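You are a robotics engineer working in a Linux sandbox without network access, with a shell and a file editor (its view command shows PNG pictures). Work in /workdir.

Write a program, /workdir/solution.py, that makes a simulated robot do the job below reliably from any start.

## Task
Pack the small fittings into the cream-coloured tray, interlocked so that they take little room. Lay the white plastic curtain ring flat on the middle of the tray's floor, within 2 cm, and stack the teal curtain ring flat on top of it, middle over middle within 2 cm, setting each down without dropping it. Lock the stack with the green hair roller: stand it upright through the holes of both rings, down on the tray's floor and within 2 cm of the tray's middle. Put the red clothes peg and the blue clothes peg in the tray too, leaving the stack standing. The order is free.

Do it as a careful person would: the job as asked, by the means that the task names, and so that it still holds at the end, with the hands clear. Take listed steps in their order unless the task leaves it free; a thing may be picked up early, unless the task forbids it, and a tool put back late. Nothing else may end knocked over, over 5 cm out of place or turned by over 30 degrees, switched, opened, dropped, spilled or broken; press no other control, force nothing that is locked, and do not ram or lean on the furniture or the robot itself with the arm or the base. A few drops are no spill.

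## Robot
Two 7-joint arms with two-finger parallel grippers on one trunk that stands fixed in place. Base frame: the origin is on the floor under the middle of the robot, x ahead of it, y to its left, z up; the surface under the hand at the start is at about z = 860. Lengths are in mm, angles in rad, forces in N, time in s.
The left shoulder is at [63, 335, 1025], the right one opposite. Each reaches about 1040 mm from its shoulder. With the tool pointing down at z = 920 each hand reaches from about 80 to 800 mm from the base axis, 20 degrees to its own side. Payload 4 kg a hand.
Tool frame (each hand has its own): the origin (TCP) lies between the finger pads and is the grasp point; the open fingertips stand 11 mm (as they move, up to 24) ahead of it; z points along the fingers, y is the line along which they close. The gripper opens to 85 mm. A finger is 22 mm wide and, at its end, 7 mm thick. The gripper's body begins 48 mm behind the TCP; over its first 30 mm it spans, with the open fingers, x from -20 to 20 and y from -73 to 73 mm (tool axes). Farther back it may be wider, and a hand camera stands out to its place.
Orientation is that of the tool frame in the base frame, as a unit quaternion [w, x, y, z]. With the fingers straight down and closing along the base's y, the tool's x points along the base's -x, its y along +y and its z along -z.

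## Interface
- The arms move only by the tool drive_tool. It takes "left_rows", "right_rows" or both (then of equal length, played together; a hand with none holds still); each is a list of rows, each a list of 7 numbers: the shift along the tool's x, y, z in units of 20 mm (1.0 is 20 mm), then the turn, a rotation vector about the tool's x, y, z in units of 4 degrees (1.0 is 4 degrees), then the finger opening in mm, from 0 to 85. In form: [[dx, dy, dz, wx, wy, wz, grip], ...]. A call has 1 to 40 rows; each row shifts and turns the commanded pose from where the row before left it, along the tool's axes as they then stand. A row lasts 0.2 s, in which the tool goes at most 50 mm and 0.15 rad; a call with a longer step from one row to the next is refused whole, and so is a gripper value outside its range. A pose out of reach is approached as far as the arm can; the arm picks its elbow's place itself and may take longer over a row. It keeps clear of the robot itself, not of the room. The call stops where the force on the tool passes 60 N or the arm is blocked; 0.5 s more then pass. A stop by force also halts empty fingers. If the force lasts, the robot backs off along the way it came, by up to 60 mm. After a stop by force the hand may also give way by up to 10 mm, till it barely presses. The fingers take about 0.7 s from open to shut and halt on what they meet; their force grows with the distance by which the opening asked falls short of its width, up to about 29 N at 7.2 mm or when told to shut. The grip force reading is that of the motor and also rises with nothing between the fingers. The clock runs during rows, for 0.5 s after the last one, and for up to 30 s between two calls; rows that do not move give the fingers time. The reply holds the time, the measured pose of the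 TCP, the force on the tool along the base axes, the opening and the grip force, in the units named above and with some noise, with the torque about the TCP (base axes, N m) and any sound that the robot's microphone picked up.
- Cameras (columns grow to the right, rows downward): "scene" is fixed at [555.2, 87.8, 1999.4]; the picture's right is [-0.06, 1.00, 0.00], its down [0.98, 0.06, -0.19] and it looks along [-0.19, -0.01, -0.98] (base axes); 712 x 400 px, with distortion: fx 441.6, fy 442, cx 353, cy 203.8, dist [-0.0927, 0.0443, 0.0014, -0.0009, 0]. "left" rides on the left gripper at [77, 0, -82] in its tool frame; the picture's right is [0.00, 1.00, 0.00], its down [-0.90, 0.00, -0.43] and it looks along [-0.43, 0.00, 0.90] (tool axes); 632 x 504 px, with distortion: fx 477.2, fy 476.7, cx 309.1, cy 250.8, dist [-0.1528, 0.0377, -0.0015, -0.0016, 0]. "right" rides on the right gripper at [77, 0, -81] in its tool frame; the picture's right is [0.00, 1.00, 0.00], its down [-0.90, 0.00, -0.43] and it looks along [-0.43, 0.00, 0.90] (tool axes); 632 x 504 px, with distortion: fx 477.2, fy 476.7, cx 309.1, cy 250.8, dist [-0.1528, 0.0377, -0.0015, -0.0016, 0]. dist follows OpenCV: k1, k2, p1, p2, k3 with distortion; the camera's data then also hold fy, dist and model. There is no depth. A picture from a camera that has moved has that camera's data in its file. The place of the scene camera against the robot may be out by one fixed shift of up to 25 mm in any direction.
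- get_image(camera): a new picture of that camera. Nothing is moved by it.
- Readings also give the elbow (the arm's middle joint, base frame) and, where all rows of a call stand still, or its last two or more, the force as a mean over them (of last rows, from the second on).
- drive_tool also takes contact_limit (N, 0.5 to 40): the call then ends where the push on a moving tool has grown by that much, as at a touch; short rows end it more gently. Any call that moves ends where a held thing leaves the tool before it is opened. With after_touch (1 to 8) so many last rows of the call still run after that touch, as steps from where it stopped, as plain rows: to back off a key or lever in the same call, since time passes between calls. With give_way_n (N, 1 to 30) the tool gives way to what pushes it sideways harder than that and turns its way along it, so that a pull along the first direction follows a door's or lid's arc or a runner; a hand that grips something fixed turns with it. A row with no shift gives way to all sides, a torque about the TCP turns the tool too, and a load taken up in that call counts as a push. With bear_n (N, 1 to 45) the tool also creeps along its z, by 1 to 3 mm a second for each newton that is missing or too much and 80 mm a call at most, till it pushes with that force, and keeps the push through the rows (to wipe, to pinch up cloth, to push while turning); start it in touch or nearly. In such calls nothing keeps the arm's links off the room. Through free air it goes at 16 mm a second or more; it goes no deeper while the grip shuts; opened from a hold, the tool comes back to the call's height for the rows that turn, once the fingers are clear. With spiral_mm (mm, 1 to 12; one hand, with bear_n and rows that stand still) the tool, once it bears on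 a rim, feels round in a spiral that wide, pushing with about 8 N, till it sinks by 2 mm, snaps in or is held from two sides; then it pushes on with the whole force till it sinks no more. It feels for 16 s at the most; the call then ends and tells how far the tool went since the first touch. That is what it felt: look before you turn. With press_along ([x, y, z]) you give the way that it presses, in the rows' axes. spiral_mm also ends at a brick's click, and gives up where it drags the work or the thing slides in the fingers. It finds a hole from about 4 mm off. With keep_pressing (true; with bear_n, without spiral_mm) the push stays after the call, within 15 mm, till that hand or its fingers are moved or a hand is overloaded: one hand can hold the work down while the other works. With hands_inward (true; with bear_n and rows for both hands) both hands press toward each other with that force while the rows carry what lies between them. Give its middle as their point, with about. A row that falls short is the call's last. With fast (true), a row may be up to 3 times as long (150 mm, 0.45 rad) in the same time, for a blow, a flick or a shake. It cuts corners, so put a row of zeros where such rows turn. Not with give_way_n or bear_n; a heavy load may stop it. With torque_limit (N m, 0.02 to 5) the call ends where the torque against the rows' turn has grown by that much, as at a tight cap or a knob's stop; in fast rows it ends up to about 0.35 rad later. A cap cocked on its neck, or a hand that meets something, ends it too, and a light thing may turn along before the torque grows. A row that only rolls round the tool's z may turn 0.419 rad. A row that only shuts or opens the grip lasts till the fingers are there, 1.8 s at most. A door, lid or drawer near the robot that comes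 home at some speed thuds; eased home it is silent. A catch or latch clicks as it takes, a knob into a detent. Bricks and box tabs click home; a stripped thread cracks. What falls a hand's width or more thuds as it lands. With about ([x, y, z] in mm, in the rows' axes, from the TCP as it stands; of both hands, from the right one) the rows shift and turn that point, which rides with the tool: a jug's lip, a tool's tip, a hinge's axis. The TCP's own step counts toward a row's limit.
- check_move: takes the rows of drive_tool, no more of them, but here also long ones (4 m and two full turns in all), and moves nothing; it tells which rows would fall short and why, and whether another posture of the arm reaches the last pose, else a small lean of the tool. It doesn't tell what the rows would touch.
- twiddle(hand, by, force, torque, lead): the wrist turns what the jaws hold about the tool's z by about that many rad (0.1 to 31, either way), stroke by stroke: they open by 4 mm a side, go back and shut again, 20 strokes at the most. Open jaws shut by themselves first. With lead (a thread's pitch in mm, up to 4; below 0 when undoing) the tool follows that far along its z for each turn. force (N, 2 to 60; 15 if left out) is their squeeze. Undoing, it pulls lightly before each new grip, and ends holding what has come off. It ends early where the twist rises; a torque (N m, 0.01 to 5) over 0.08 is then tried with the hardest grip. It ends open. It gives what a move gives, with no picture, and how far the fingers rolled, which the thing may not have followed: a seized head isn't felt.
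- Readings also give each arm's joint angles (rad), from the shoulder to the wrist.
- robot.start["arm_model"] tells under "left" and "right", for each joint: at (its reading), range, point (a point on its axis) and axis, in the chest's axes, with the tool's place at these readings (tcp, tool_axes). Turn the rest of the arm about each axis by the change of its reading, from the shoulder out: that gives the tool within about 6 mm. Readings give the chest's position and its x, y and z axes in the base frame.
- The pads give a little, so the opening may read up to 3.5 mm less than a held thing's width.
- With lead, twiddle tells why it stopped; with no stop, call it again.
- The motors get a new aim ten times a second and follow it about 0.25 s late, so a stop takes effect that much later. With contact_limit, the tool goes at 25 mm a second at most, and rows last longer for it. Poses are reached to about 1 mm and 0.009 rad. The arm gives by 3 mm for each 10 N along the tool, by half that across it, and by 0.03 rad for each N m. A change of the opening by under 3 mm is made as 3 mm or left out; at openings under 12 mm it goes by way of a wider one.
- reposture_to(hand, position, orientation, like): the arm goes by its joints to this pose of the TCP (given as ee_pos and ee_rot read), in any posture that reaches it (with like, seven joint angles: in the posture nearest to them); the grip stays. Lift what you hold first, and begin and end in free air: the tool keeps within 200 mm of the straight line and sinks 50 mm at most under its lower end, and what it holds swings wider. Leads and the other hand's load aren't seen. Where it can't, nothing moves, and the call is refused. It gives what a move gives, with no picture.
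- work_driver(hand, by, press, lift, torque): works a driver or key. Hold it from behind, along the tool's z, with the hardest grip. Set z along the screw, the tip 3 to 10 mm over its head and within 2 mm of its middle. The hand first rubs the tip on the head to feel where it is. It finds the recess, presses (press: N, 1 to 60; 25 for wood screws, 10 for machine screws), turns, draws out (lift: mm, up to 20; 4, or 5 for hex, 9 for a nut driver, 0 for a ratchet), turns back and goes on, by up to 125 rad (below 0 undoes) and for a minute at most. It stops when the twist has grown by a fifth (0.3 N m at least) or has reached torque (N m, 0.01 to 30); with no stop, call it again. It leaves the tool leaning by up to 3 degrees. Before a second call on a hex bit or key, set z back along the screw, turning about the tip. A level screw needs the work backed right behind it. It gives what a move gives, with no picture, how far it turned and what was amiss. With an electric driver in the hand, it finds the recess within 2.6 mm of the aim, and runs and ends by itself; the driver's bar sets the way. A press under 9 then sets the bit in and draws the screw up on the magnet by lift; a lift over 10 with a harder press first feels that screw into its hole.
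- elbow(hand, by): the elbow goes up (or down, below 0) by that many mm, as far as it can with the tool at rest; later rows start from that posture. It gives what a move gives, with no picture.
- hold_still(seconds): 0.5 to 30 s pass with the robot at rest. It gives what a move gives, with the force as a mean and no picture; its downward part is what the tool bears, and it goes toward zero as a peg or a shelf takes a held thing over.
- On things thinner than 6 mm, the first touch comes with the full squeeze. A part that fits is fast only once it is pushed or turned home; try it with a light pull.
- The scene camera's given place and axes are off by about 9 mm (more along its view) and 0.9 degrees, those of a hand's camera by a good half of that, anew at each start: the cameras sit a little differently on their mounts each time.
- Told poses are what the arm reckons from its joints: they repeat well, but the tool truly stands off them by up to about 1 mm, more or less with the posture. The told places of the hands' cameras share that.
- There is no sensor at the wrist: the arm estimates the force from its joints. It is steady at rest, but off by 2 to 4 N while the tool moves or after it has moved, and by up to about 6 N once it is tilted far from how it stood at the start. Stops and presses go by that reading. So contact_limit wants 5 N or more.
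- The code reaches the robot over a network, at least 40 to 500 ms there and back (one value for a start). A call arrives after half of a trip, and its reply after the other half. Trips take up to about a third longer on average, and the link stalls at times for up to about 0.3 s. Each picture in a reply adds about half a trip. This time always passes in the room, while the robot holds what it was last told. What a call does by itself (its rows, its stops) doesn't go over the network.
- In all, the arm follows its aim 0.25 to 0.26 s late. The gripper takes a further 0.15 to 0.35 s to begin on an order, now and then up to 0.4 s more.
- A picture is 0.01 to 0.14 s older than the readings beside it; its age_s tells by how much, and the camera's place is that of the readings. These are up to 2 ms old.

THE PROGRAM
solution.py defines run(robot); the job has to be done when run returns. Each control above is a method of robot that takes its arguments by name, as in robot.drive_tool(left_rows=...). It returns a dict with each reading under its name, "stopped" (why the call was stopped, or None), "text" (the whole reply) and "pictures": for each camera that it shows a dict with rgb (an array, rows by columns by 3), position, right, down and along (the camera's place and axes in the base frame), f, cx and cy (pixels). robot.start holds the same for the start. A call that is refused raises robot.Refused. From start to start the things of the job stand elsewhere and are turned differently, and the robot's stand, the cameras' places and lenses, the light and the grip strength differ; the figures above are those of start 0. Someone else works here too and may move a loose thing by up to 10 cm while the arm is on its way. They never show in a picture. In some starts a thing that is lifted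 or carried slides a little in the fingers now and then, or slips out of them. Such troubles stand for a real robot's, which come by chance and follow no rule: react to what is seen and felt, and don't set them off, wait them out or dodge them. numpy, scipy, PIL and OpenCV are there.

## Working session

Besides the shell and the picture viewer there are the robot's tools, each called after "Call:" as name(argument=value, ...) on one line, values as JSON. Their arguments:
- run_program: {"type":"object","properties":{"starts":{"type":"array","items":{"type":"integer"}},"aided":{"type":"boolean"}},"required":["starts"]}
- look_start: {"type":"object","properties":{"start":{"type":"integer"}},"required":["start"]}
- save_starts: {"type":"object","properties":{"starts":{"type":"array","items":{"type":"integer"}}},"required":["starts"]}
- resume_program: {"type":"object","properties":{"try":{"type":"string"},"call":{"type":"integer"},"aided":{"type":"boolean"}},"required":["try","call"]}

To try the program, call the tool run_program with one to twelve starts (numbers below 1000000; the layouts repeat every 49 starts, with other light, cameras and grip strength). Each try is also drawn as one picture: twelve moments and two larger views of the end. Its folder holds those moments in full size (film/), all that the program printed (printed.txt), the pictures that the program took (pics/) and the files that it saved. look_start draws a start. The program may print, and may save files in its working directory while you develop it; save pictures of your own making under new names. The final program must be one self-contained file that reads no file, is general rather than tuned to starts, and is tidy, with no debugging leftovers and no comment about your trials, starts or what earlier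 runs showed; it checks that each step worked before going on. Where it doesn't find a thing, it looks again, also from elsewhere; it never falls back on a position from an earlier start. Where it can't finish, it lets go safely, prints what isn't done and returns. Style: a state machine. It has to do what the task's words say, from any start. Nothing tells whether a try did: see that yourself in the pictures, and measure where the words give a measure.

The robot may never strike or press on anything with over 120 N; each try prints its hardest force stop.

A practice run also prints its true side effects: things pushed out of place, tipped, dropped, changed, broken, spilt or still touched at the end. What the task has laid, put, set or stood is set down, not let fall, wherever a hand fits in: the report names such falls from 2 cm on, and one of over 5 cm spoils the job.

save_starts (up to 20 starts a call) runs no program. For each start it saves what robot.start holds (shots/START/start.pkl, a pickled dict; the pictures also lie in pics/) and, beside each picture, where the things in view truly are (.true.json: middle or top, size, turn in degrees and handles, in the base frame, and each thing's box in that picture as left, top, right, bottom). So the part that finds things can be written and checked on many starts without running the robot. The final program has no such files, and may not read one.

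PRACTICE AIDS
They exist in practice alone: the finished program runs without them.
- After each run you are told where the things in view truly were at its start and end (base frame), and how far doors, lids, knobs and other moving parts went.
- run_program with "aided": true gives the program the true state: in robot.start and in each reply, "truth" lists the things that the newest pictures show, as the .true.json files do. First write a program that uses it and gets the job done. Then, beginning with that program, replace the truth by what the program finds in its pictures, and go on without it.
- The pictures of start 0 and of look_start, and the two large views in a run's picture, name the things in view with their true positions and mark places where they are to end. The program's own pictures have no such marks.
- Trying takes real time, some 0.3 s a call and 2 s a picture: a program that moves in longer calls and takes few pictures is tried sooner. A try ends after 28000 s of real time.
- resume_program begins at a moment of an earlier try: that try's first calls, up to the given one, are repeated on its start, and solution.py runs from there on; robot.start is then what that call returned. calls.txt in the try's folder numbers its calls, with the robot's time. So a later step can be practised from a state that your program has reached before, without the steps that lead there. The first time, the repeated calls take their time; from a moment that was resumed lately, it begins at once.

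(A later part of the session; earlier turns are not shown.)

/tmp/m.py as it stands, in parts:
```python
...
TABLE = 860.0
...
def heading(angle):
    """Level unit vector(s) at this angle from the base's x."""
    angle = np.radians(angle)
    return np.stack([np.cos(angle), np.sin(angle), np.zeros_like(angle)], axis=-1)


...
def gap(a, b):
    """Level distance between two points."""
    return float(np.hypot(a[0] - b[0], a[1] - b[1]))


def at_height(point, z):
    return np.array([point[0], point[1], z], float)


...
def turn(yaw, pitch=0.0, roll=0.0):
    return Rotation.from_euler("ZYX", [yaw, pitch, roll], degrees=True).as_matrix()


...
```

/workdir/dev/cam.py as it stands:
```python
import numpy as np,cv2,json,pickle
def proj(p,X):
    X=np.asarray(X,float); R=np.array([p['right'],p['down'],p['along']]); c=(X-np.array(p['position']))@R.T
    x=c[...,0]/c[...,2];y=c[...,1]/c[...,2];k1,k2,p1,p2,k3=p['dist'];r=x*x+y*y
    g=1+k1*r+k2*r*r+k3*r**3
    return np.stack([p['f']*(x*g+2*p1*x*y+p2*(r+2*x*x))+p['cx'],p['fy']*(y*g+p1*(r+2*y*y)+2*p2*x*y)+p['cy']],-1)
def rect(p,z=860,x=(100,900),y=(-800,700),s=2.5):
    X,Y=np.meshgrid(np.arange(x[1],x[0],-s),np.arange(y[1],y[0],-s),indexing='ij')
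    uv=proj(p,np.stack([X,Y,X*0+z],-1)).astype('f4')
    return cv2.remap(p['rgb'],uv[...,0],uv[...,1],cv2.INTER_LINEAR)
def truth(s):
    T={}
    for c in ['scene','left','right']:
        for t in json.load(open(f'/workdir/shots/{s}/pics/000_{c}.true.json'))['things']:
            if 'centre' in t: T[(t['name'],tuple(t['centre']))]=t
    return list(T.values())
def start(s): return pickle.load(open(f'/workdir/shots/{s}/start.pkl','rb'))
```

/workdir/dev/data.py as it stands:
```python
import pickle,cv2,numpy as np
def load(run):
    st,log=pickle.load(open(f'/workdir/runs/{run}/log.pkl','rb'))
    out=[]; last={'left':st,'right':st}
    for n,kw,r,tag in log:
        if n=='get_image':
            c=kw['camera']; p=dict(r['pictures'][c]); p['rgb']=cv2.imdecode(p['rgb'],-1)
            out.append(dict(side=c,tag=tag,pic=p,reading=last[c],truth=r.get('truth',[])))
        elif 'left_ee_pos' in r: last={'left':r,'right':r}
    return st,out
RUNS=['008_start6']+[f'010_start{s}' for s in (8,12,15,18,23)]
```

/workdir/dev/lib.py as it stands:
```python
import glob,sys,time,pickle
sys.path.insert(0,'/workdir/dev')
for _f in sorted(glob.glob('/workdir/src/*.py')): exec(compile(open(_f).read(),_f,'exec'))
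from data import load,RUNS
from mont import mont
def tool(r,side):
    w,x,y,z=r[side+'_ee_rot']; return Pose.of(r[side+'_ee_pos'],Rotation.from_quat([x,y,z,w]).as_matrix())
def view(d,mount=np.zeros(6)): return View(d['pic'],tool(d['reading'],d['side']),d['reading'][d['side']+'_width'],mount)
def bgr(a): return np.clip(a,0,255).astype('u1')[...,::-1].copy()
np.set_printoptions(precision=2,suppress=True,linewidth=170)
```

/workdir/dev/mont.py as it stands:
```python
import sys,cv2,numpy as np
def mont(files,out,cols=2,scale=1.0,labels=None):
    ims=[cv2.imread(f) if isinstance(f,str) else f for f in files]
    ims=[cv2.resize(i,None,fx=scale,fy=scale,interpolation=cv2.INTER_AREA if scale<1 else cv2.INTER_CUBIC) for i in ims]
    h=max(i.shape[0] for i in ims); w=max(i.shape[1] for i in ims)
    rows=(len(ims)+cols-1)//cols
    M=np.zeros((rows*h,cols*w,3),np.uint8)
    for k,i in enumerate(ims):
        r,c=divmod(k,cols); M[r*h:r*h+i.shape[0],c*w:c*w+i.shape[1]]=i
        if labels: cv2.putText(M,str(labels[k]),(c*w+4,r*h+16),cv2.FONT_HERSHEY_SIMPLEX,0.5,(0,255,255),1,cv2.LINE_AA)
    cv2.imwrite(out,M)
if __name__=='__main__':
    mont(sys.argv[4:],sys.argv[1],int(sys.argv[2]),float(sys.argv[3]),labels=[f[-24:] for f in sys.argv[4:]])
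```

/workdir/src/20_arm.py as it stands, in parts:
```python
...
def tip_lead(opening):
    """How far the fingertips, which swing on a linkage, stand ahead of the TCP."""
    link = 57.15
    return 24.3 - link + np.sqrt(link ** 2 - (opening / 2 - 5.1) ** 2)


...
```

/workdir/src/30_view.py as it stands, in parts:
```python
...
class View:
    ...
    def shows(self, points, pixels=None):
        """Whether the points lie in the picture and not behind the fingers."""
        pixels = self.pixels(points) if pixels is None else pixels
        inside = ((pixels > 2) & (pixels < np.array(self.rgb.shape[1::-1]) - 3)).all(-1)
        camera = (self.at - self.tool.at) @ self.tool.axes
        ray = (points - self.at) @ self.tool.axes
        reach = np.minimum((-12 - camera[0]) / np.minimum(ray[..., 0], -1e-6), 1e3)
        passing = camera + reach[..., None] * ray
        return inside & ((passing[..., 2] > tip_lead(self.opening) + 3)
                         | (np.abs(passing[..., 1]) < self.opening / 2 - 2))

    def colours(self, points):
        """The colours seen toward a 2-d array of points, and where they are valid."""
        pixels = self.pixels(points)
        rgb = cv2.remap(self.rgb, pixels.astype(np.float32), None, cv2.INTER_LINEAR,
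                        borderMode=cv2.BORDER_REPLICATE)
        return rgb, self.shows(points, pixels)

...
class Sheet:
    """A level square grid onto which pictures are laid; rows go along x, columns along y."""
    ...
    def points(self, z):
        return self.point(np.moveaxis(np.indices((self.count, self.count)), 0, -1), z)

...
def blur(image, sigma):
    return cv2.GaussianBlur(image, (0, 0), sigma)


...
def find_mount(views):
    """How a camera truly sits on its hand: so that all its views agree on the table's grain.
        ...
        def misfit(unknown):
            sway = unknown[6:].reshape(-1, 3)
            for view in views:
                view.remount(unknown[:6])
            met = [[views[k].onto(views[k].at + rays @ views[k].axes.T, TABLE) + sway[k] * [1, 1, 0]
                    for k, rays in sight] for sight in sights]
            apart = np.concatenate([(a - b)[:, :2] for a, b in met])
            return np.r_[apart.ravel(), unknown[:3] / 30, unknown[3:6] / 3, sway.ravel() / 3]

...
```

View /workdir/view/a.png

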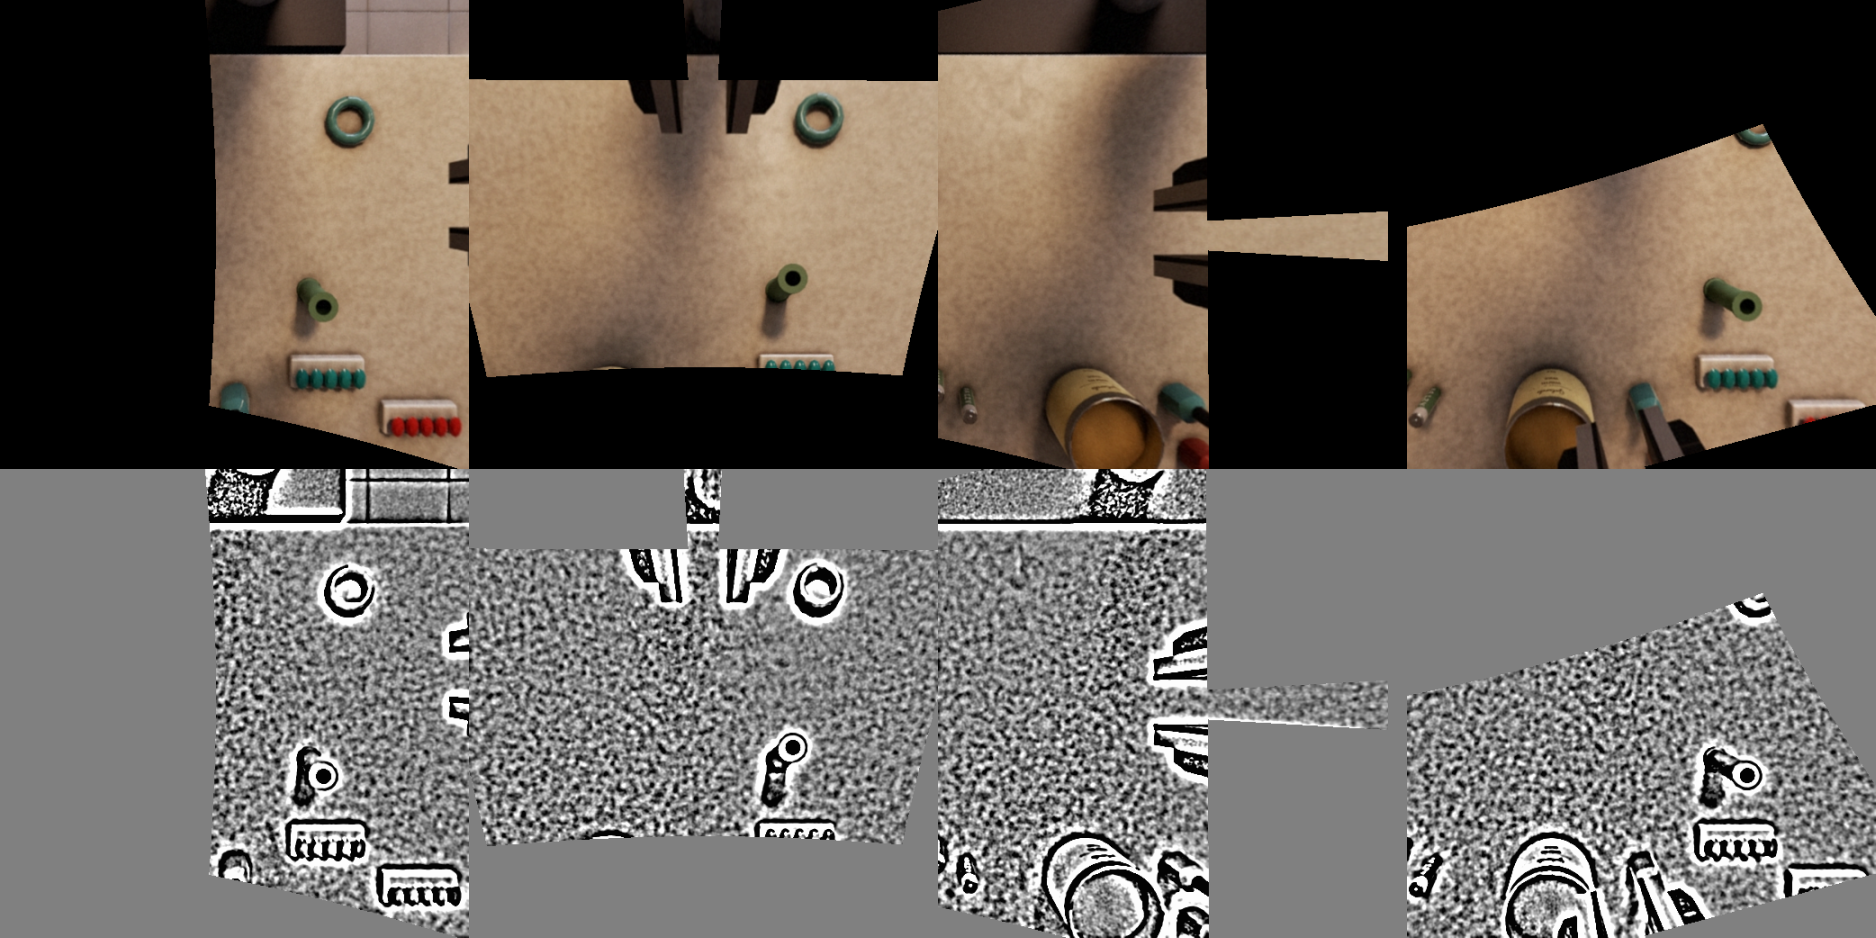

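```bash
cd /workdir && python3 - <<'E'
s=open('src/30_view.py').read()
old=s[s.index("        reach = np.minimum((-12"):s.index("    def colours")]
new='''        at_tips = camera + ray * ((tip_lead(self.opening) + 3 - camera[2]) / np.maximum(ray[..., 2:], 1e-6))
        return inside & ((at_tips[..., 0] > 13) | (np.abs(at_tips[..., 1]) < self.opening / 2 - 2))

'''
s=s.replace(old,new)
open('src/30_view.py','w').write(s)
E
cat > /tmp/t.py <<'E'
from lib import *
import lib
st,o=load('010_start15')
V=[view(d) for d in o if d['tag']=='survey' and d['side']=='left']
ls=lib.least_squares
def f(*a,**k):
    r=ls(*a,**k); print(r.x[:6],r.nfev,r.status,len(r.fun),np.median(abs(r.fun))); return r
lib.least_squares=f
print(find_mount(V))
E
dev/py /tmp/t.py
```

```text
[ 0.07 -1.42  1.39  0.49  0.6  -0.09] 16 3 500 0.08778045373531995
[ 0.25 -1.16 -1.85  0.42  0.54  0.  ] 8 2 500 0.07902505649244063
[-0.12 -1.31  0.57  0.49  0.62 -0.05] 6 2 716 0.10167395099625764
[-0.09 -1.08 -1.53  0.45  0.61 -0.05] 14 4 716 0.09792551240258263
(array([-0.09, -1.08, -1.53,  0.45,  0.61, -0.05]), 334)
```

```bash
cd /workdir && cat > /tmp/t.py <<'E'
from lib import *
M={}
for run in RUNS:
    st,o=load(run)
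    for side in ('left','right'):
        V=[view(d) for d in o if d['tag']=='survey' and d['side']==side]
        t=time.time(); m,n=find_mount(V); t=time.time()-t
        V2=[view(d) for d in o if d['side']==side and (d['tag']=='survey' or d['tag'][0] in('near','close'))]
        m2,n2=find_mount(V2)
        print(run,side,m,n,round(t,1),m2,n2); M[run,side]=m; M[run,side,2]=m2
pickle.dump(M,open('/workdir/dev/mounts.pkl','wb'))
E
dev/py /tmp/t.py
```

```text
008_start6 left [ 1.09 -2.2  -8.49  0.43  0.02  0.39] 372 1.4 [ 1.07 -2.19 -8.59  0.43  0.01  0.43] 411
008_start6 right [0. 0. 0. 0. 0. 0.] 0 1.4 [ 0.22  1.65 -2.38 -0.25  0.25  0.18] 370
010_start8 left [-0.28  0.79 16.74 -0.12 -0.09  0.22] 265 1.3 [-0.5   0.94 16.87 -0.08 -0.04  0.13] 400
010_start8 right [0. 0. 0. 0. 0. 0.] 0 1.2 [ 3.23 -3.29 -2.47 -0.14 -0.05  0.02] 588
010_start12 left [ 3.03  3.59 12.72  0.35  0.04 -0.49] 261 1.3 [ 3.03  3.79 10.97  0.35  0.02 -0.46] 283
010_start12 right [0. 0. 0. 0. 0. 0.] 0 1.4 [-0.37  0.49 -5.61 -0.14  0.06  0.09] 399
010_start15 left [-0.09 -1.08 -1.53  0.45  0.61 -0.05] 334 1.5 [-0.16 -1.21 -1.64  0.44  0.62 -0.05] 539
010_start15 right [0. 0. 0. 0. 0. 0.] 0 1.1 [ 2.34  3.56  2.71  0.1  -0.4   0.4 ] 384
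010_start18 left [ 0. -0.  0.  0. -0.  0.] 0 1.2 [-3.98 -1.23  5.5  -0.15 -0.4   0.35] 391
010_start18 right [0. 0. 0. 0. 0. 0.] 0 1.2 [ 0.1   5.    0.89 -0.19 -0.01 -0.21] 364
010_start23 left [ 0.88 -2.2  -3.28  0.09  0.03  0.3 ] 331 1.3 [ 0.89 -2.   -4.54  0.09  0.02  0.32] 485
010_start23 right [0. 0. 0. 0. 0. 0.] 0 1.1 [-5.97 10.47  0.53 -0.    0.42 -0.04] 254
```

```bash
cd /workdir && cat > /tmp/t.py <<'E'
from lib import *
import lib
st,o=load('010_start15')
V=[view(d) for d in o if d['tag']=='survey' and d['side']=='right']
ls=lib.least_squares
def f(*a,**k):
    r=ls(*a,**k); print(r.x[:6],r.nfev,r.status,len(r.fun),np.median(abs(r.fun)),r.optimality); return r
lib.least_squares=f
print(find_mount(V))
E
dev/py /tmp/t.py
```

```text
[-34.68 -80.49 357.55   0.04  -0.03  -0.03] 28 2 482 0.038117490950781985 5.2223171177591746e-06
[-35.87 -81.22 360.16   0.08  -0.06  -0.03] 12 2 482 0.03607188574920883 3.864621473137833e-06
[0. 0. 0. 0. 0. 0.] 7 1 18 0.0 7.93957041007107e-10
[0. 0. 0. 0. 0. 0.] 1 1 18 0.0 7.939570410071022e-10
(array([0., 0., 0., 0., 0., 0.]), 0)
```

```bash
cd /workdir && python3 - <<'E'
s=open('src/30_view.py').read()
s=s.replace('''            apart = np.concatenate([(a - b)[:, :2] for a, b in met])
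''','''            shrinking = (views[0].at[2] - TABLE) / (views[0].told_at[2] - TABLE)
            apart = np.concatenate([(a - b)[:, :2] for a, b in met]) / shrinking
''')
open('src/30_view.py','w').write(s)
E
cat > /tmp/t.py <<'E'
from lib import *
M={}
for run in RUNS:
    st,o=load(run)
    for side in ('left','right'):
        V=[view(d) for d in o if d['tag']=='survey' and d['side']==side]
        t=time.time(); m,n=find_mount(V); t=time.time()-t
        V2=[view(d) for d in o if d['side']==side and (d['tag']=='survey' or d['tag'][0] in('near','close'))]
        m2,n2=find_mount(V2)
        print(run,side,m,n,round(t,1),m2,n2); M[run,side]=m; M[run,side,2]=m2
pickle.dump(M,open('/workdir/dev/mounts.pkl','wb'))
E
dev/py /tmp/t.py
cat > /tmp/t2.py <<'E'
from lib import *
M=pickle.load(open('dev/mounts.pkl','rb')); ims=[]
for run in RUNS:
    st,o=load(run)
    for d in o:
        if d['tag'][0]=='close' and d['tag'][1]!='clothes peg':
            v=view(d,M[run,d['side']]); c=np.array(d['tag'][2]); z=922 if d['tag'][1]=='hair roller' else 866
            im,ok=v.colours(Sheet(c,40,0.25).points(z)); im=255*(im/255)**0.7; im[160,:]=im[:,160]=(255,0,0); ims.append(bgr(im*(0.5+0.5*ok[...,None])))
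mont(ims,'view/a.png',6,1)
E
dev/py /tmp/t2.py
```

```text
008_start6 left [ 1.09 -2.03 -9.22  0.44  0.02  0.4 ] 370 1.4 [ 1.06 -2.18 -8.64  0.43  0.01  0.43] 410
008_start6 right [ 0.03  1.76 -2.72 -0.24  0.29  0.09] 195 1.6 [ 0.21  1.68 -2.4  -0.25  0.25  0.18] 370
010_start8 left [-0.31  1.06 15.95 -0.1  -0.09  0.21] 263 1.2 [-0.5   0.95 16.84 -0.08 -0.04  0.12] 396
010_start8 right [ 3.42 -3.32 -3.07 -0.16 -0.06 -0.01] 287 1.6 [ 3.23 -3.28 -2.48 -0.14 -0.05  0.02] 588
010_start12 left [ 3.03  3.84 12.02  0.36  0.04 -0.49] 253 1.5 [ 2.99  3.83 10.84  0.35  0.03 -0.46] 282
010_start12 right [-0.42  0.64 -5.14 -0.09  0.05  0.1 ] 210 1.2 [-0.39  0.53 -5.62 -0.14  0.06  0.09] 403
010_start15 left [-0.12 -0.92 -2.44  0.45  0.61 -0.05] 335 1.4 [-0.16 -1.21 -1.66  0.44  0.62 -0.05] 539
010_start15 right [ 2.5   3.67  1.81  0.1  -0.41  0.36] 199 1.3 [ 2.33  3.56  2.66  0.1  -0.4   0.39] 388
010_start18 left [-3.8  -0.83  4.51 -0.12 -0.41  0.37] 254 1.3 [-3.97 -1.22  5.48 -0.15 -0.4   0.35] 389
010_start18 right [ 0.15  4.67  1.01 -0.23 -0.01 -0.25] 181 1.3 [ 0.09  5.04  0.86 -0.18 -0.01 -0.21] 363
010_start23 left [ 0.87 -1.98 -4.32  0.1   0.03  0.3 ] 329 1.1 [ 0.89 -1.99 -4.55  0.09  0.02  0.32] 485
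010_start23 right [-5.9  10.43  0.76 -0.    0.41 -0.03] 155 1.2 [-5.98 10.49  0.52 -0.    0.42 -0.04] 256
```

View /workdir/view/a.png

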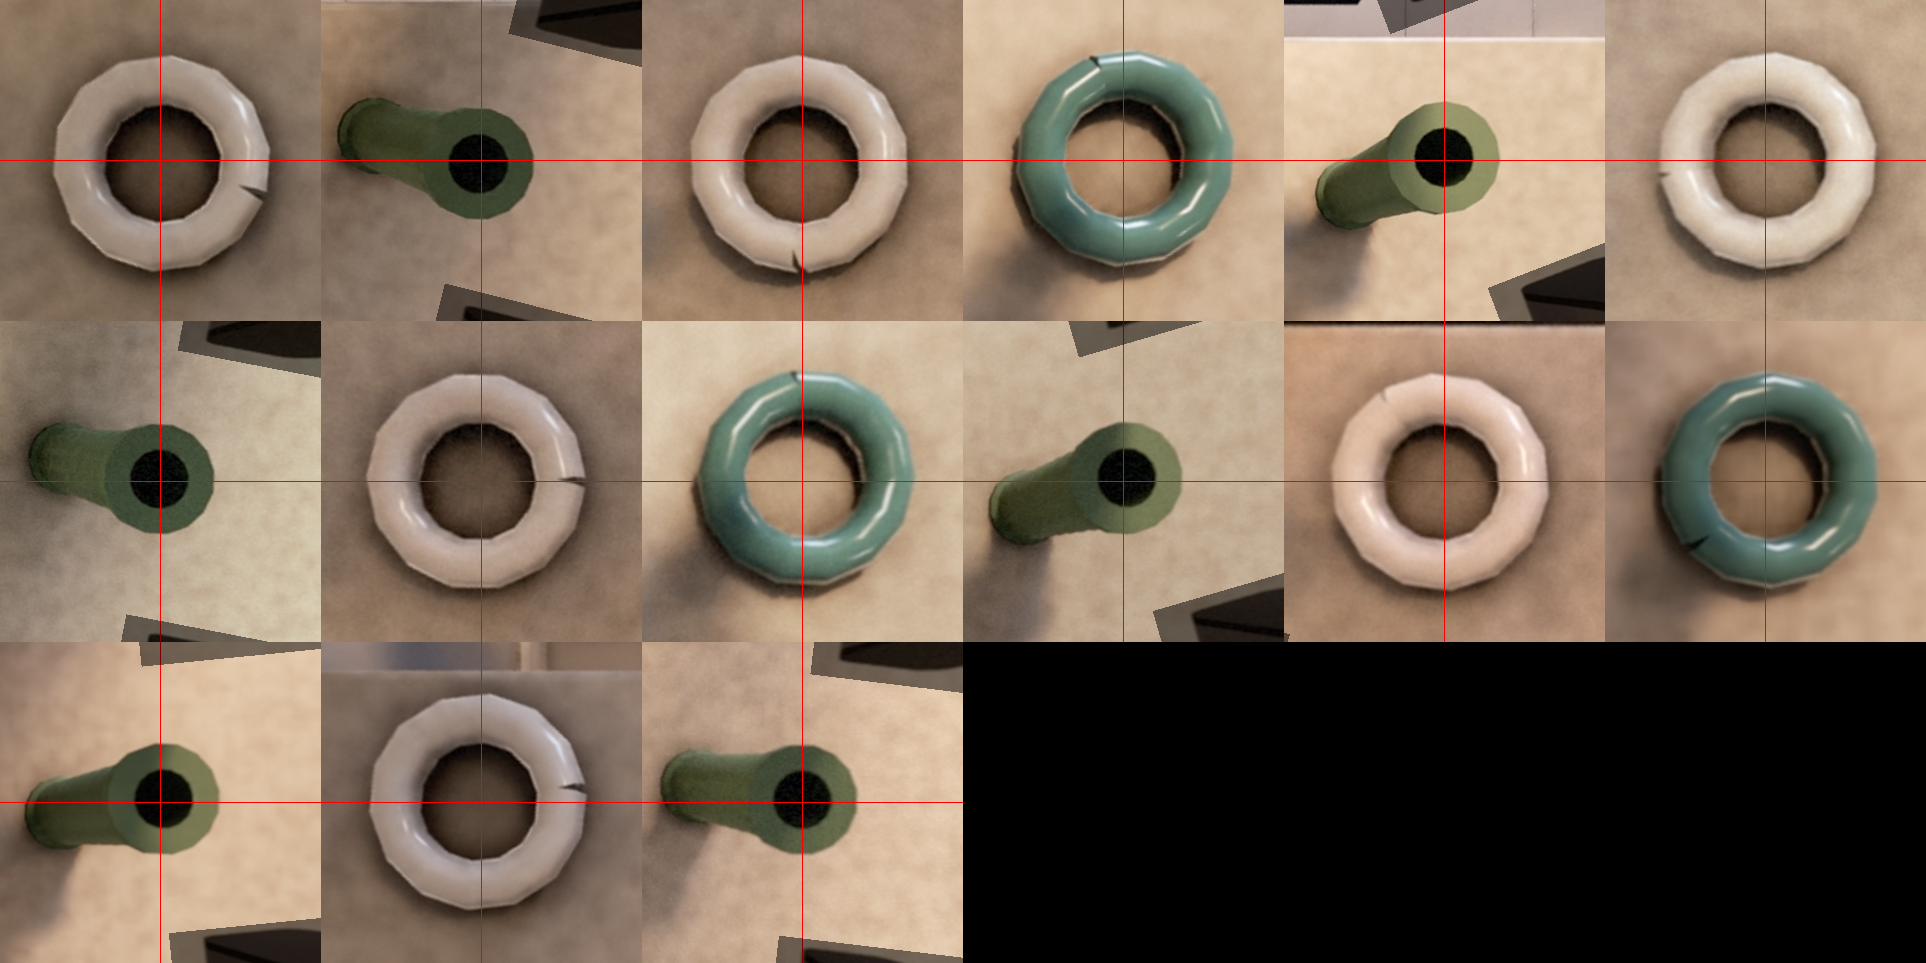

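```bash
cd /workdir && cat > /tmp/t2.py <<'E'
from lib import *
M=pickle.load(open('dev/mounts.pkl','rb')); ims=[]
for run in RUNS:
    st,o=load(run); done=set()
    for d in o:
        if d['tag'][0] in('close','look') and d['tag'][1]=='clothes peg' and d['tag'] not in done:
            done.add(d['tag'])
            v=view(d,M[run,d['side']]); c=np.array(d['tag'][2])
            t=[t for t in d['truth'] if t['name']=='clothes peg' and gap(t['centre'],c)<2]
            if not t: continue
            if not ims: print(t[0])
            yaw=t[0]['turn']-7 if 'turn' in t[0] else t[0]['turn_deg']-7
            u,w=np.meshgrid(np.arange(-50,50.1,.25),np.arange(-22,22.1,.25))
            P=at_height(c,870)+u[...,None]*heading(yaw)+w[...,None]*heading(yaw-90)
            im,ok=v.colours(P); im=255*(im/255)**0.6; im[88,::4]=(0,255,0); im[::4,200]=(0,255,0); ims.append(bgr(im*(0.5+0.5*ok[...,None])))
mont(ims,'view/a.png',4,1)
E
dev/py /tmp/t2.py
```

```text
{'name': 'clothes peg', 'centre': [333.0, -575.0, 866.0], 'size': [72.0, 8.0, 12.0], 'yaw': 45.0, 'tilt': 0, 'foot_top_z': [860.0, 872.0]}Traceback (most recent call last):
  File "/tmp/t2.py", line 12, in <module>
    yaw=t[0]['turn']-7 if 'turn' in t[0] else t[0]['turn_deg']-7
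                                              ~~~~^^^^^^^^^^^^
KeyError: 'turn_deg'
```

View /workdir/view/a.png

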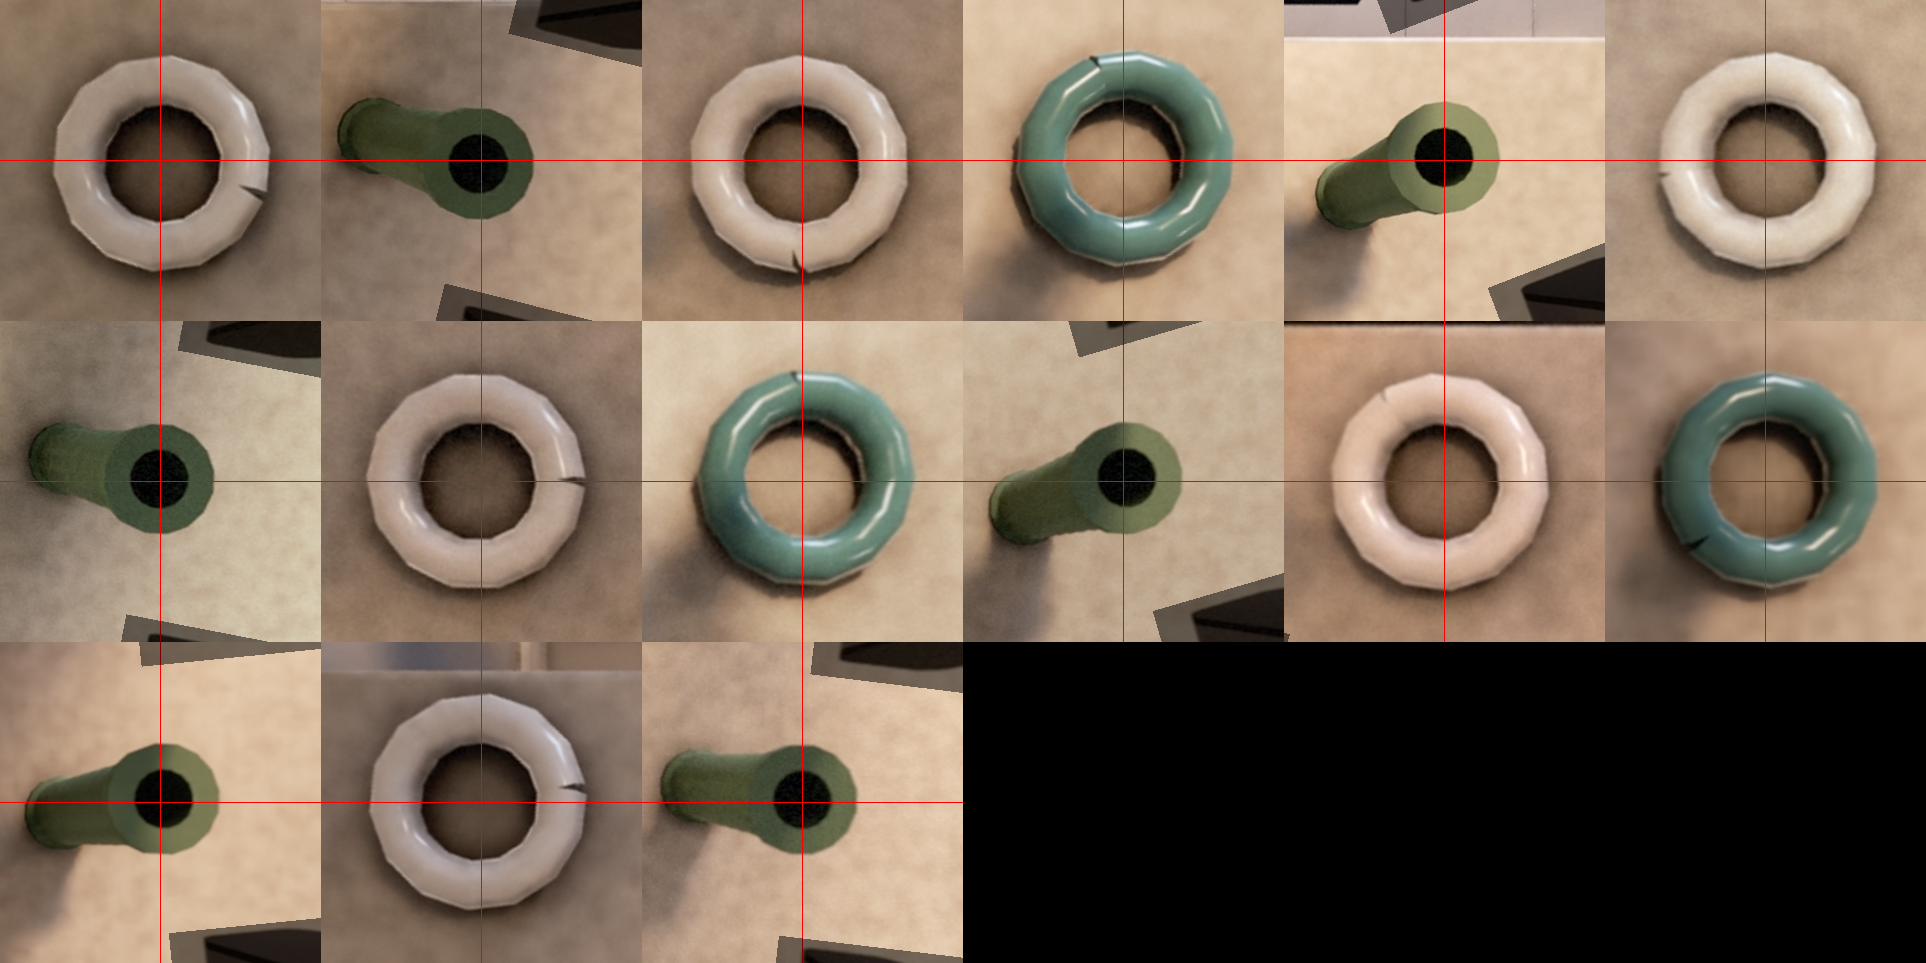

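```bash
cd /workdir && sed -i "s/yaw=t\[0\]\['turn'\].*/yaw=t[0]['yaw']-7/; s/if not ims: print(t\[0\])/pass/; s/mont(ims,'view\/a.png',4,1)/mont(ims,'view\/a.png',4,0.9)/" /tmp/t2.py && dev/py /tmp/t2.py
```

```text
(no output)
```

View /workdir/view/a.png

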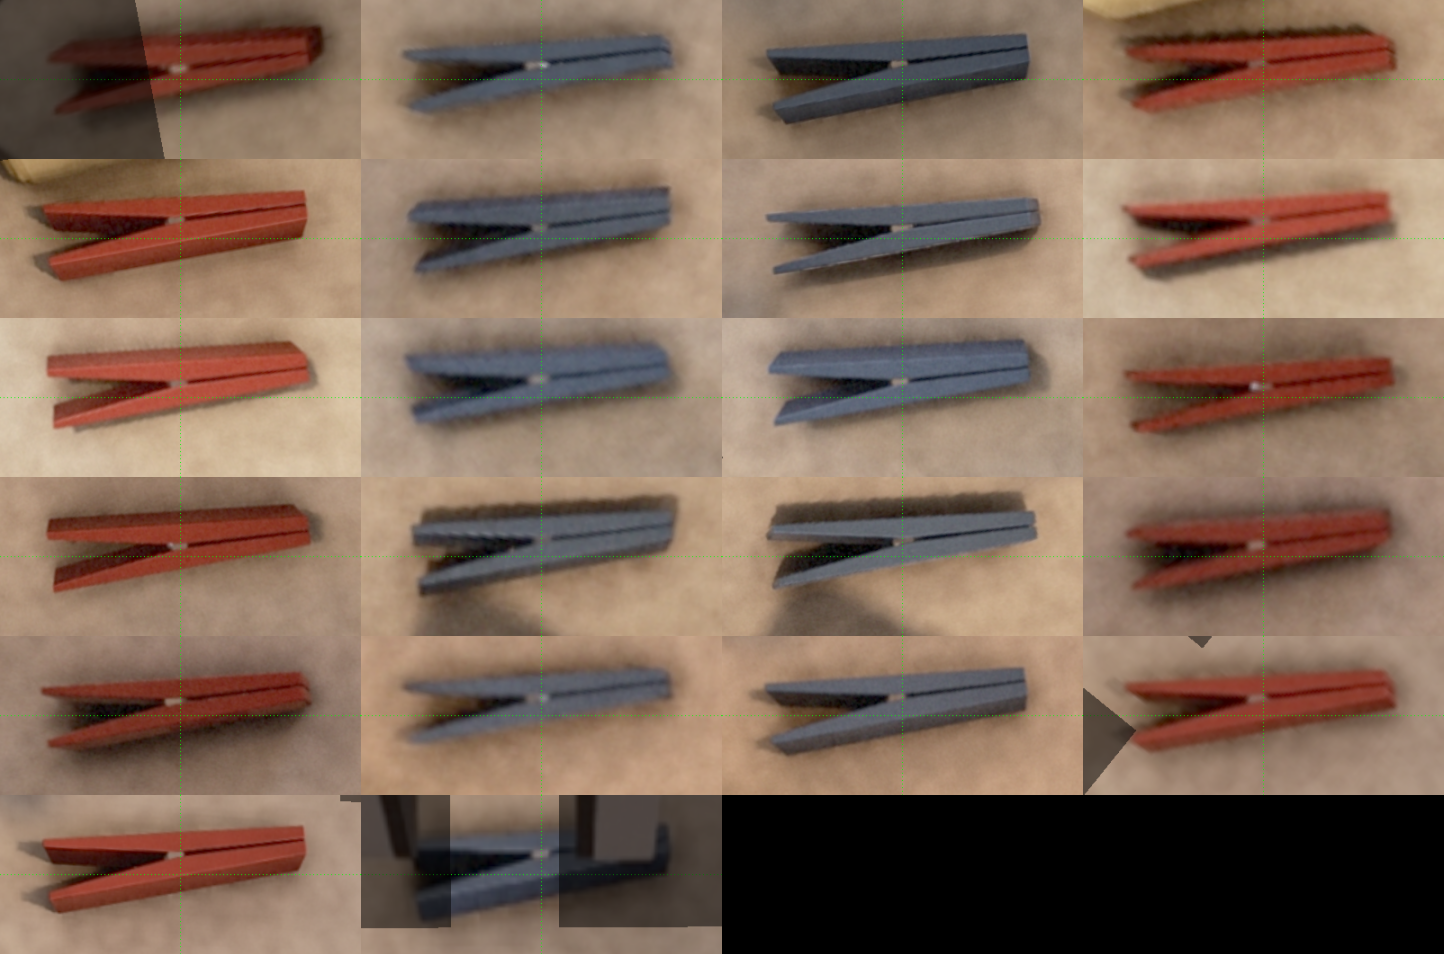

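```bash
cd /workdir && cat > /tmp/t2.py <<'E'
from lib import *
from collections import defaultdict
M=pickle.load(open('dev/mounts.pkl','rb')); S=defaultdict(list)
for run in RUNS:
    st,o=load(run)
    tab={}
    for side in ('left','right'):
        px=[]
        for d in o:
            if d['tag']=='survey' and d['side']==side:
                v=view(d,M[run,side]); c,ok=v.colours(Sheet((450,np.sign(v.at[1])*300),200,4).points(860)); px.append(c[ok])
        tab[side]=np.median(np.concatenate(px),0)
    print(run,tab)
    for d in o:
        v=view(d,M[run,d['side']])
        def add(n,P):
            c,ok=v.colours(P[None])
            if ok.mean()>.9:
                f=np.log((np.median(c[ok],0)+8)/(tab[d['side']]+8)); S[n].append((f[1]-f[0],f[2]-f[1],f.mean()))
        a=np.arange(0,360,10.)
        for t in d['truth']:
            if 'centre' not in t: continue
            c=np.array(t['centre']); n=t['name']
            if n=='curtain ring':
                rgb,ok=v.colours((at_height(c,870)+21*heading(a))[None]); m=np.median(rgb[0],0); k='teal' if m[1]>m[0] else 'white'
                add(k,at_height(c,870)+21*heading(a)); add(k+' out',at_height(c,866)+33*heading(a)); add(k+' in',at_height(c,866)+6*heading(a))
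            if n=='hair roller': add('roller',at_height(c,922)+11*heading(a)); add('bore',at_height(c,922)+4*heading(a)); add('roller side',at_height(c,875)+3*heading(a))
            if n=='clothes peg':
                P=at_height(c,871)+np.linspace(5,30,12)[:,None]*heading(t['yaw']+0.)+1.5*heading(t['yaw']+90.)
                rgb,ok=v.colours(P[None]); m=np.median(rgb[0],0); add('red' if m[0]>1.6*m[2] else 'blue',P)
            if n=='sorting tray' and len(t['size'])==3:
                add('floor',at_height(c,864)+40*heading(a))
                add('rim',at_height(c,905)+np.linspace(-60,60,20)[:,None]*heading(t['yaw']+90.)+82*heading(t['yaw']+0.))
            if n in('bath sponge','nail polish bottle') or 'cloth' in n and 'peg' not in n: add(n,c+4*heading(a))
        if d['tag']=='survey':
            c,ok=v.colours(Sheet((400,np.sign(v.at[1])*300),120,10).points(860)); f=np.log((c[ok]+8)/(tab[d['side']]+8)); 
            S['table']+=list(np.c_[f[:,1]-f[:,0],f[:,2]-f[:,1],f.mean(1)])
for k,v in S.items():
    q=np.percentile(v,[2,50,98],axis=0); print(f'{k:20s}',len(v),'green',q[:,0],'blue',q[:,1],'light',q[:,2])
E
dev/py /tmp/t2.py
```

```text
008_start6 {'left': array([174.63, 141.35, 107.08], dtype=float32), 'right': array([136.33, 105.11,  75.31], dtype=float32)}
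010_start8 {'left': array([172.52, 137.36, 105.48], dtype=float32), 'right': array([159.94, 123.43,  90.86], dtype=float32)}
010_start12 {'left': array([165.54, 142.49, 112.21], dtype=float32), 'right': array([153.54, 124.74,  95.75], dtype=float32)}
010_start15 {'left': array([157.32, 126.17,  98.07], dtype=float32), 'right': array([137.83, 103.79,  75.71], dtype=float32)}
010_start18 {'left': array([165.91, 126.47,  94.48], dtype=float32), 'right': array([143.9 , 103.75,  76.  ], dtype=float32)}
010_start23 {'left': array([191.11, 154.7 , 123.82], dtype=float32), 'right': array([148.  , 114.5 ,  87.11], dtype=float32)}
nail polish bottle   16 green [-0.28 -0.07  0.1 ] blue [-0.04  0.17  0.25] light [-2.34 -2.13 -1.62]
table                17770 green [-0.06  0.01  0.21] blue [-0.15  0.02  0.12] light [-0.92  0.02  0.31]
roller side          49 green [0.23 0.29 0.38] blue [-0.35 -0.26 -0.06] light [-1.67 -1.18 -0.68]
white                61 green [0.09 0.09 0.1 ] blue [0.1  0.16 0.18] light [0.04 0.22 0.46]
white out            56 green [-0.03  0.01  0.04] blue [0.   0.07 0.1 ] light [-0.53 -0.34 -0.05]
white in             68 green [-0.07 -0.03 -0.  ] blue [-0.06  0.    0.05] light [-1.07 -0.78 -0.33]
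blue                 57 green [0.28 0.33 0.38] blue [0.35 0.45 0.5 ] light [-0.97 -0.74 -0.48]
glass cloth          3 green [0.51 0.52 0.52] blue [0.08 0.09 0.1 ] light [-0.6  -0.6  -0.59]
rim                  16 green [-0.14  0.08  0.13] blue [-0.32 -0.03  0.08] light [-1.04  0.35  0.56]
bath sponge          26 green [-0.03 -0.01  0.01] blue [-0.38 -0.35 -0.3 ] light [-0.31  0.14  0.27]
roller               40 green [0.21 0.28 0.37] blue [-0.24 -0.2  -0.12] light [-1.22 -0.69 -0.22]
bore                 46 green [0.11 0.23 0.36] blue [-0.08  0.18  0.26] light [-2.87 -2.7  -2.37]
red                  50 green [-1.05 -0.95 -0.82] blue [-0.17 -0.07  0.02] light [-1.37 -1.1  -0.73]
floor                27 green [-0.04  0.04  0.06] blue [-0.16 -0.12 -0.09] light [-0.04  0.2   0.43]
teal                 32 green [0.46 0.52 0.56] blue [0.03 0.06 0.12] light [-1.08 -0.49 -0.33]
teal out             29 green [-0.07 -0.01  0.04] blue [-0.04 -0.01  0.02] light [-0.63 -0.01  0.18]
teal in              33 green [-0.09 -0.06 -0.02] blue [-0.11 -0.07 -0.03] light [-1.07 -0.32  0.01]
```

```bash
cd /workdir && cat > /tmp/t2.py <<'E'
from lib import *
M=pickle.load(open('dev/mounts.pkl','rb')); ims=[];ims2=[]
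for run in RUNS:
    st,o=load(run)
    d=[d for d in o if d['tag'][0]=='look' and d['tag'][1]=='sorting tray'][2]
    v=view(d,M[run,d['side']]); c=np.array(d['tag'][2]); t=[t for t in d['truth'] if t['name']=='sorting tray' and len(t['size'])==3][0]
    u,w=np.meshgrid(np.arange(-130,130.1,.75),np.arange(-130,130.1,.75))
    im,ok=v.colours(at_height(c,905)+u[...,None]*heading(t['yaw'])+w[...,None]*heading(t['yaw']-90))
    L=np.log(im.sum(-1)+30); g=blur(L,1.5/.75)
    a,b,cc=cv2.Sobel(g,-1,2,0)/4,cv2.Sobel(g,-1,0,2)/4,cv2.Sobel(g,-1,1,1)/4
    r=-((a+b)/2-np.hypot((a-b)/2,cc))/.75**2
    ims2.append(bgr(np.repeat((r/0.03*255*ok)[...,None],3,-1)))
    for k in(-1,1): im[::8,int(173.3+k*82/.75)]=(255,0,0); im[int(173.3+k*97/.75),::8]=(255,0,0)
    ims.append(bgr(im*(0.5+0.5*ok[...,None])))
mont(ims+ims2,'view/a.png',6,0.93)
E
dev/py /tmp/t2.py
```

```text
(no output)
```

View /workdir/view/a.png

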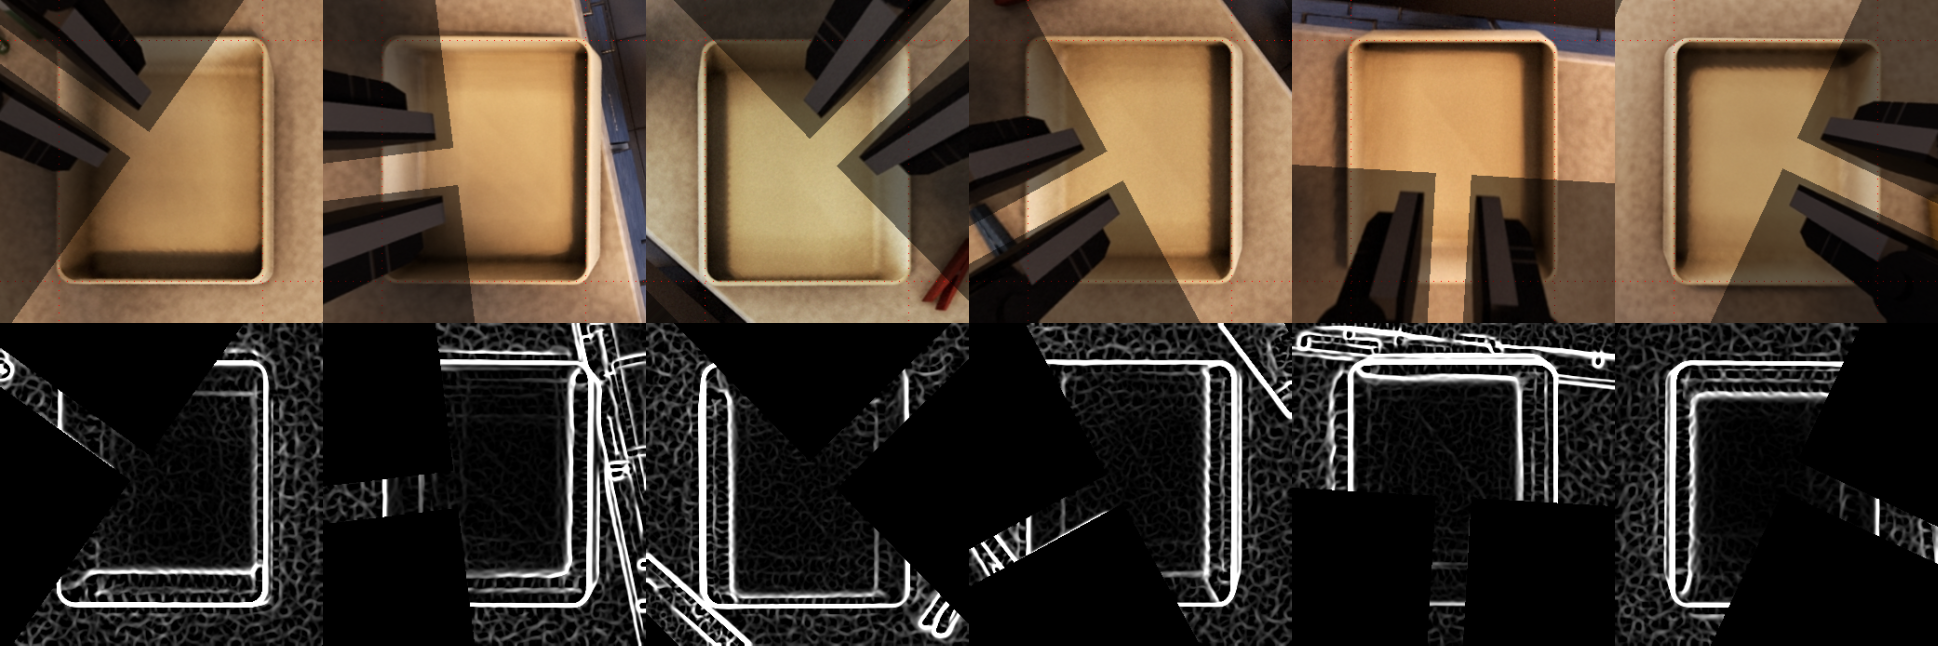

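```bash
cd /workdir && cat > /tmp/t2.py <<'E'
from lib import *
from cam import truth
from collections import defaultdict
D=defaultdict(list)
for s in range(30):
    T=truth(s)
    for t in T:
        if t['name'] not in('curtain ring','hair roller','clothes peg'): continue
        c=np.array(t['centre'])
        for o in T:
            if o is t or o['name']=='peg jaw' or (o['name']=='sorting tray' and len(o['size'])==2): continue
            sz=o.get('size') or [0,0,0]; top=o.get('foot_top_z',[0,o['centre'][2]])[1]
            if top<870 or top>1200: continue
            d=np.abs((c-o['centre'])@turn(o.get('yaw',0)))[:2]-np.array(sz[:2])/2
            D[o['name'],int(top)].append((int(np.linalg.norm(np.maximum(d,0))),s,t['name'].split()[1]))
for k,v in sorted(D.items(),key=lambda kv:min(kv[1])):
    if min(v)[0]<170: print(k,sorted(v)[:7])
print([ (s,np.round(t['centre']).astype(int).tolist()) for s in range(30) for t in truth(s) if 'tooth' in t['name'] and t['centre'][2]>900][:8])
E
dev/py /tmp/t2.py
```

```text
('curtain ring', 872) [(30, 10, 'peg'), (34, 9, 'peg'), (54, 20, 'peg'), (63, 15, 'peg'), (67, 17, 'peg'), (69, 12, 'peg'), (72, 29, 'roller')]
('sorting tray', 905) [(38, 26, 'roller'), (48, 15, 'peg'), (49, 1, 'ring'), (49, 3, 'roller'), (52, 25, 'roller'), (54, 7, 'ring'), (54, 15, 'peg')]
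('rechargeable battery', 910) [(44, 4, 'ring'), (59, 12, 'ring'), (72, 4, 'ring'), (79, 4, 'ring'), (83, 21, 'ring'), (96, 12, 'ring'), (104, 21, 'ring')]
('wax tin', 930) [(50, 2, 'ring'), (58, 1, 'ring'), (59, 5, 'roller'), (61, 21, 'ring'), (71, 10, 'roller'), (78, 0, 'ring'), (90, 3, 'ring')]
('clothes peg', 872) [(54, 9, 'ring'), (54, 20, 'peg'), (57, 10, 'ring'), (57, 20, 'ring'), (67, 12, 'ring'), (69, 23, 'peg'), (73, 17, 'ring')]
('bath sponge', 876) [(77, 8, 'peg'), (85, 19, 'peg'), (86, 25, 'ring'), (88, 7, 'ring'), (94, 28, 'peg'), (96, 18, 'peg'), (122, 25, 'peg')]
('teal gel nail stand', 886) [(87, 16, 'ring'), (293, 16, 'roller'), (469, 16, 'ring'), (557, 16, 'peg'), (688, 16, 'peg')]
('hair roller', 922) [(89, 29, 'ring'), (115, 22, 'ring'), (119, 4, 'ring'), (119, 23, 'ring'), (134, 19, 'ring'), (139, 13, 'ring'), (142, 21, 'ring')]
('nail polish bottle', 932) [(103, 20, 'ring'), (127, 7, 'roller'), (144, 24, 'ring'), (183, 25, 'ring'), (215, 16, 'ring'), (219, 25, 'roller'), (226, 16, 'ring')]
('electric toothbrush', 1082) [(119, 28, 'peg'), (131, 8, 'peg'), (136, 4, 'ring'), (171, 15, 'peg'), (191, 6, 'ring'), (196, 26, 'ring'), (213, 7, 'ring')]
[(1, [750, -130, 971]), (2, [700, -80, 971]), (3, [750, -180, 971]), (4, [700, -80, 971]), (5, [700, -130, 971]), (6, [700, -130, 971]), (7, [700, -80, 971]), (8, [750, -130, 971])]
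```

```bash
cd /workdir && cat > /tmp/t2.py <<'E'
from lib import *
from cam import truth
for s in range(30):
    T=truth(s); tr=[t for t in T if t['name']=='sorting tray'][0]; c=np.array(tr['centre'])
    d=lambda p:(int(gap(p,(60,335))),int(gap(p,(60,-335))))
    bad=[]
    for t in T:
        if t['name'] in('curtain ring','hair roller','clothes peg'):
            a,b=d(t['centre']),d(c); m=min(max(a[0],b[0]),max(a[1],b[1]))
            if m>600: bad.append((t['name'].split()[1],t['centre'][:2],a,m))
    if bad or max(d(c))>620: print(s,c[:2],d(c),bad)
E
dev/py /tmp/t2.py
cat > /tmp/t3.py <<'E'
from lib import *
M=pickle.load(open('dev/mounts.pkl','rb')); ims=[]
for run in RUNS:
    st,o=load(run)
    d=[d for d in o if d['tag']=='survey' and d['side']=='right'][0]
    v=view(d,M[run,'right']); X,Y=np.meshgrid(np.arange(200,700.),np.arange(-740,-480.),indexing='ij')
    im,ok=v.colours(np.stack([X,Y,X*0+860],-1)); im=255*(im/255)**.7
    ims.append(bgr(im*(0.5+0.5*ok[...,None])))
mont(ims,'view/a.png',6,1)
E
dev/py /tmp/t3.py
```

```text
1 [ 444. -173.] (636, 416) [('ring', [569.0, 299.0], (510, 813), 636)]
2 [397. -56.] (516, 437) [('ring', [668.0, 207.0], (621, 814), 621)]
3 [509. -80.] (611, 516) [('ring', [544.0, 120.0], (529, 664), 611)]
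4 [ 398. -130.] (574, 395) [('ring', [579.0, 22.0], (606, 629), 606)]
6 [447. -45.] (542, 483) [('ring', [672.0, 77.0], (664, 737), 664)]
7 [366. 213.] (329, 627) [('ring', [492.0, -188.0], (678, 456), 627), ('peg', [314.0, -380.0], (758, 257), 627)]
16 [406. 129.] (402, 578) [('ring', [679.0, -2.0], (704, 702), 702)]
19 [520.  62.] (534, 607) [('ring', [478.0, -448.0], (887, 433), 607), ('peg', [547.0, -272.0], (778, 491), 607), ('peg', [457.0, -190.0], (658, 422), 607)]
20 [427. 106.] (432, 573) [('ring', [695.0, 488.0], (653, 1039), 653)]
23 [ 432. -177.] (632, 404) [('ring', [578.0, 65.0], (584, 654), 632), ('roller', [526.0, 193.0], (487, 704), 632)]
25 [373.  50.] (423, 496) [('ring', [704.0, -294.0], (900, 645), 645)]
```

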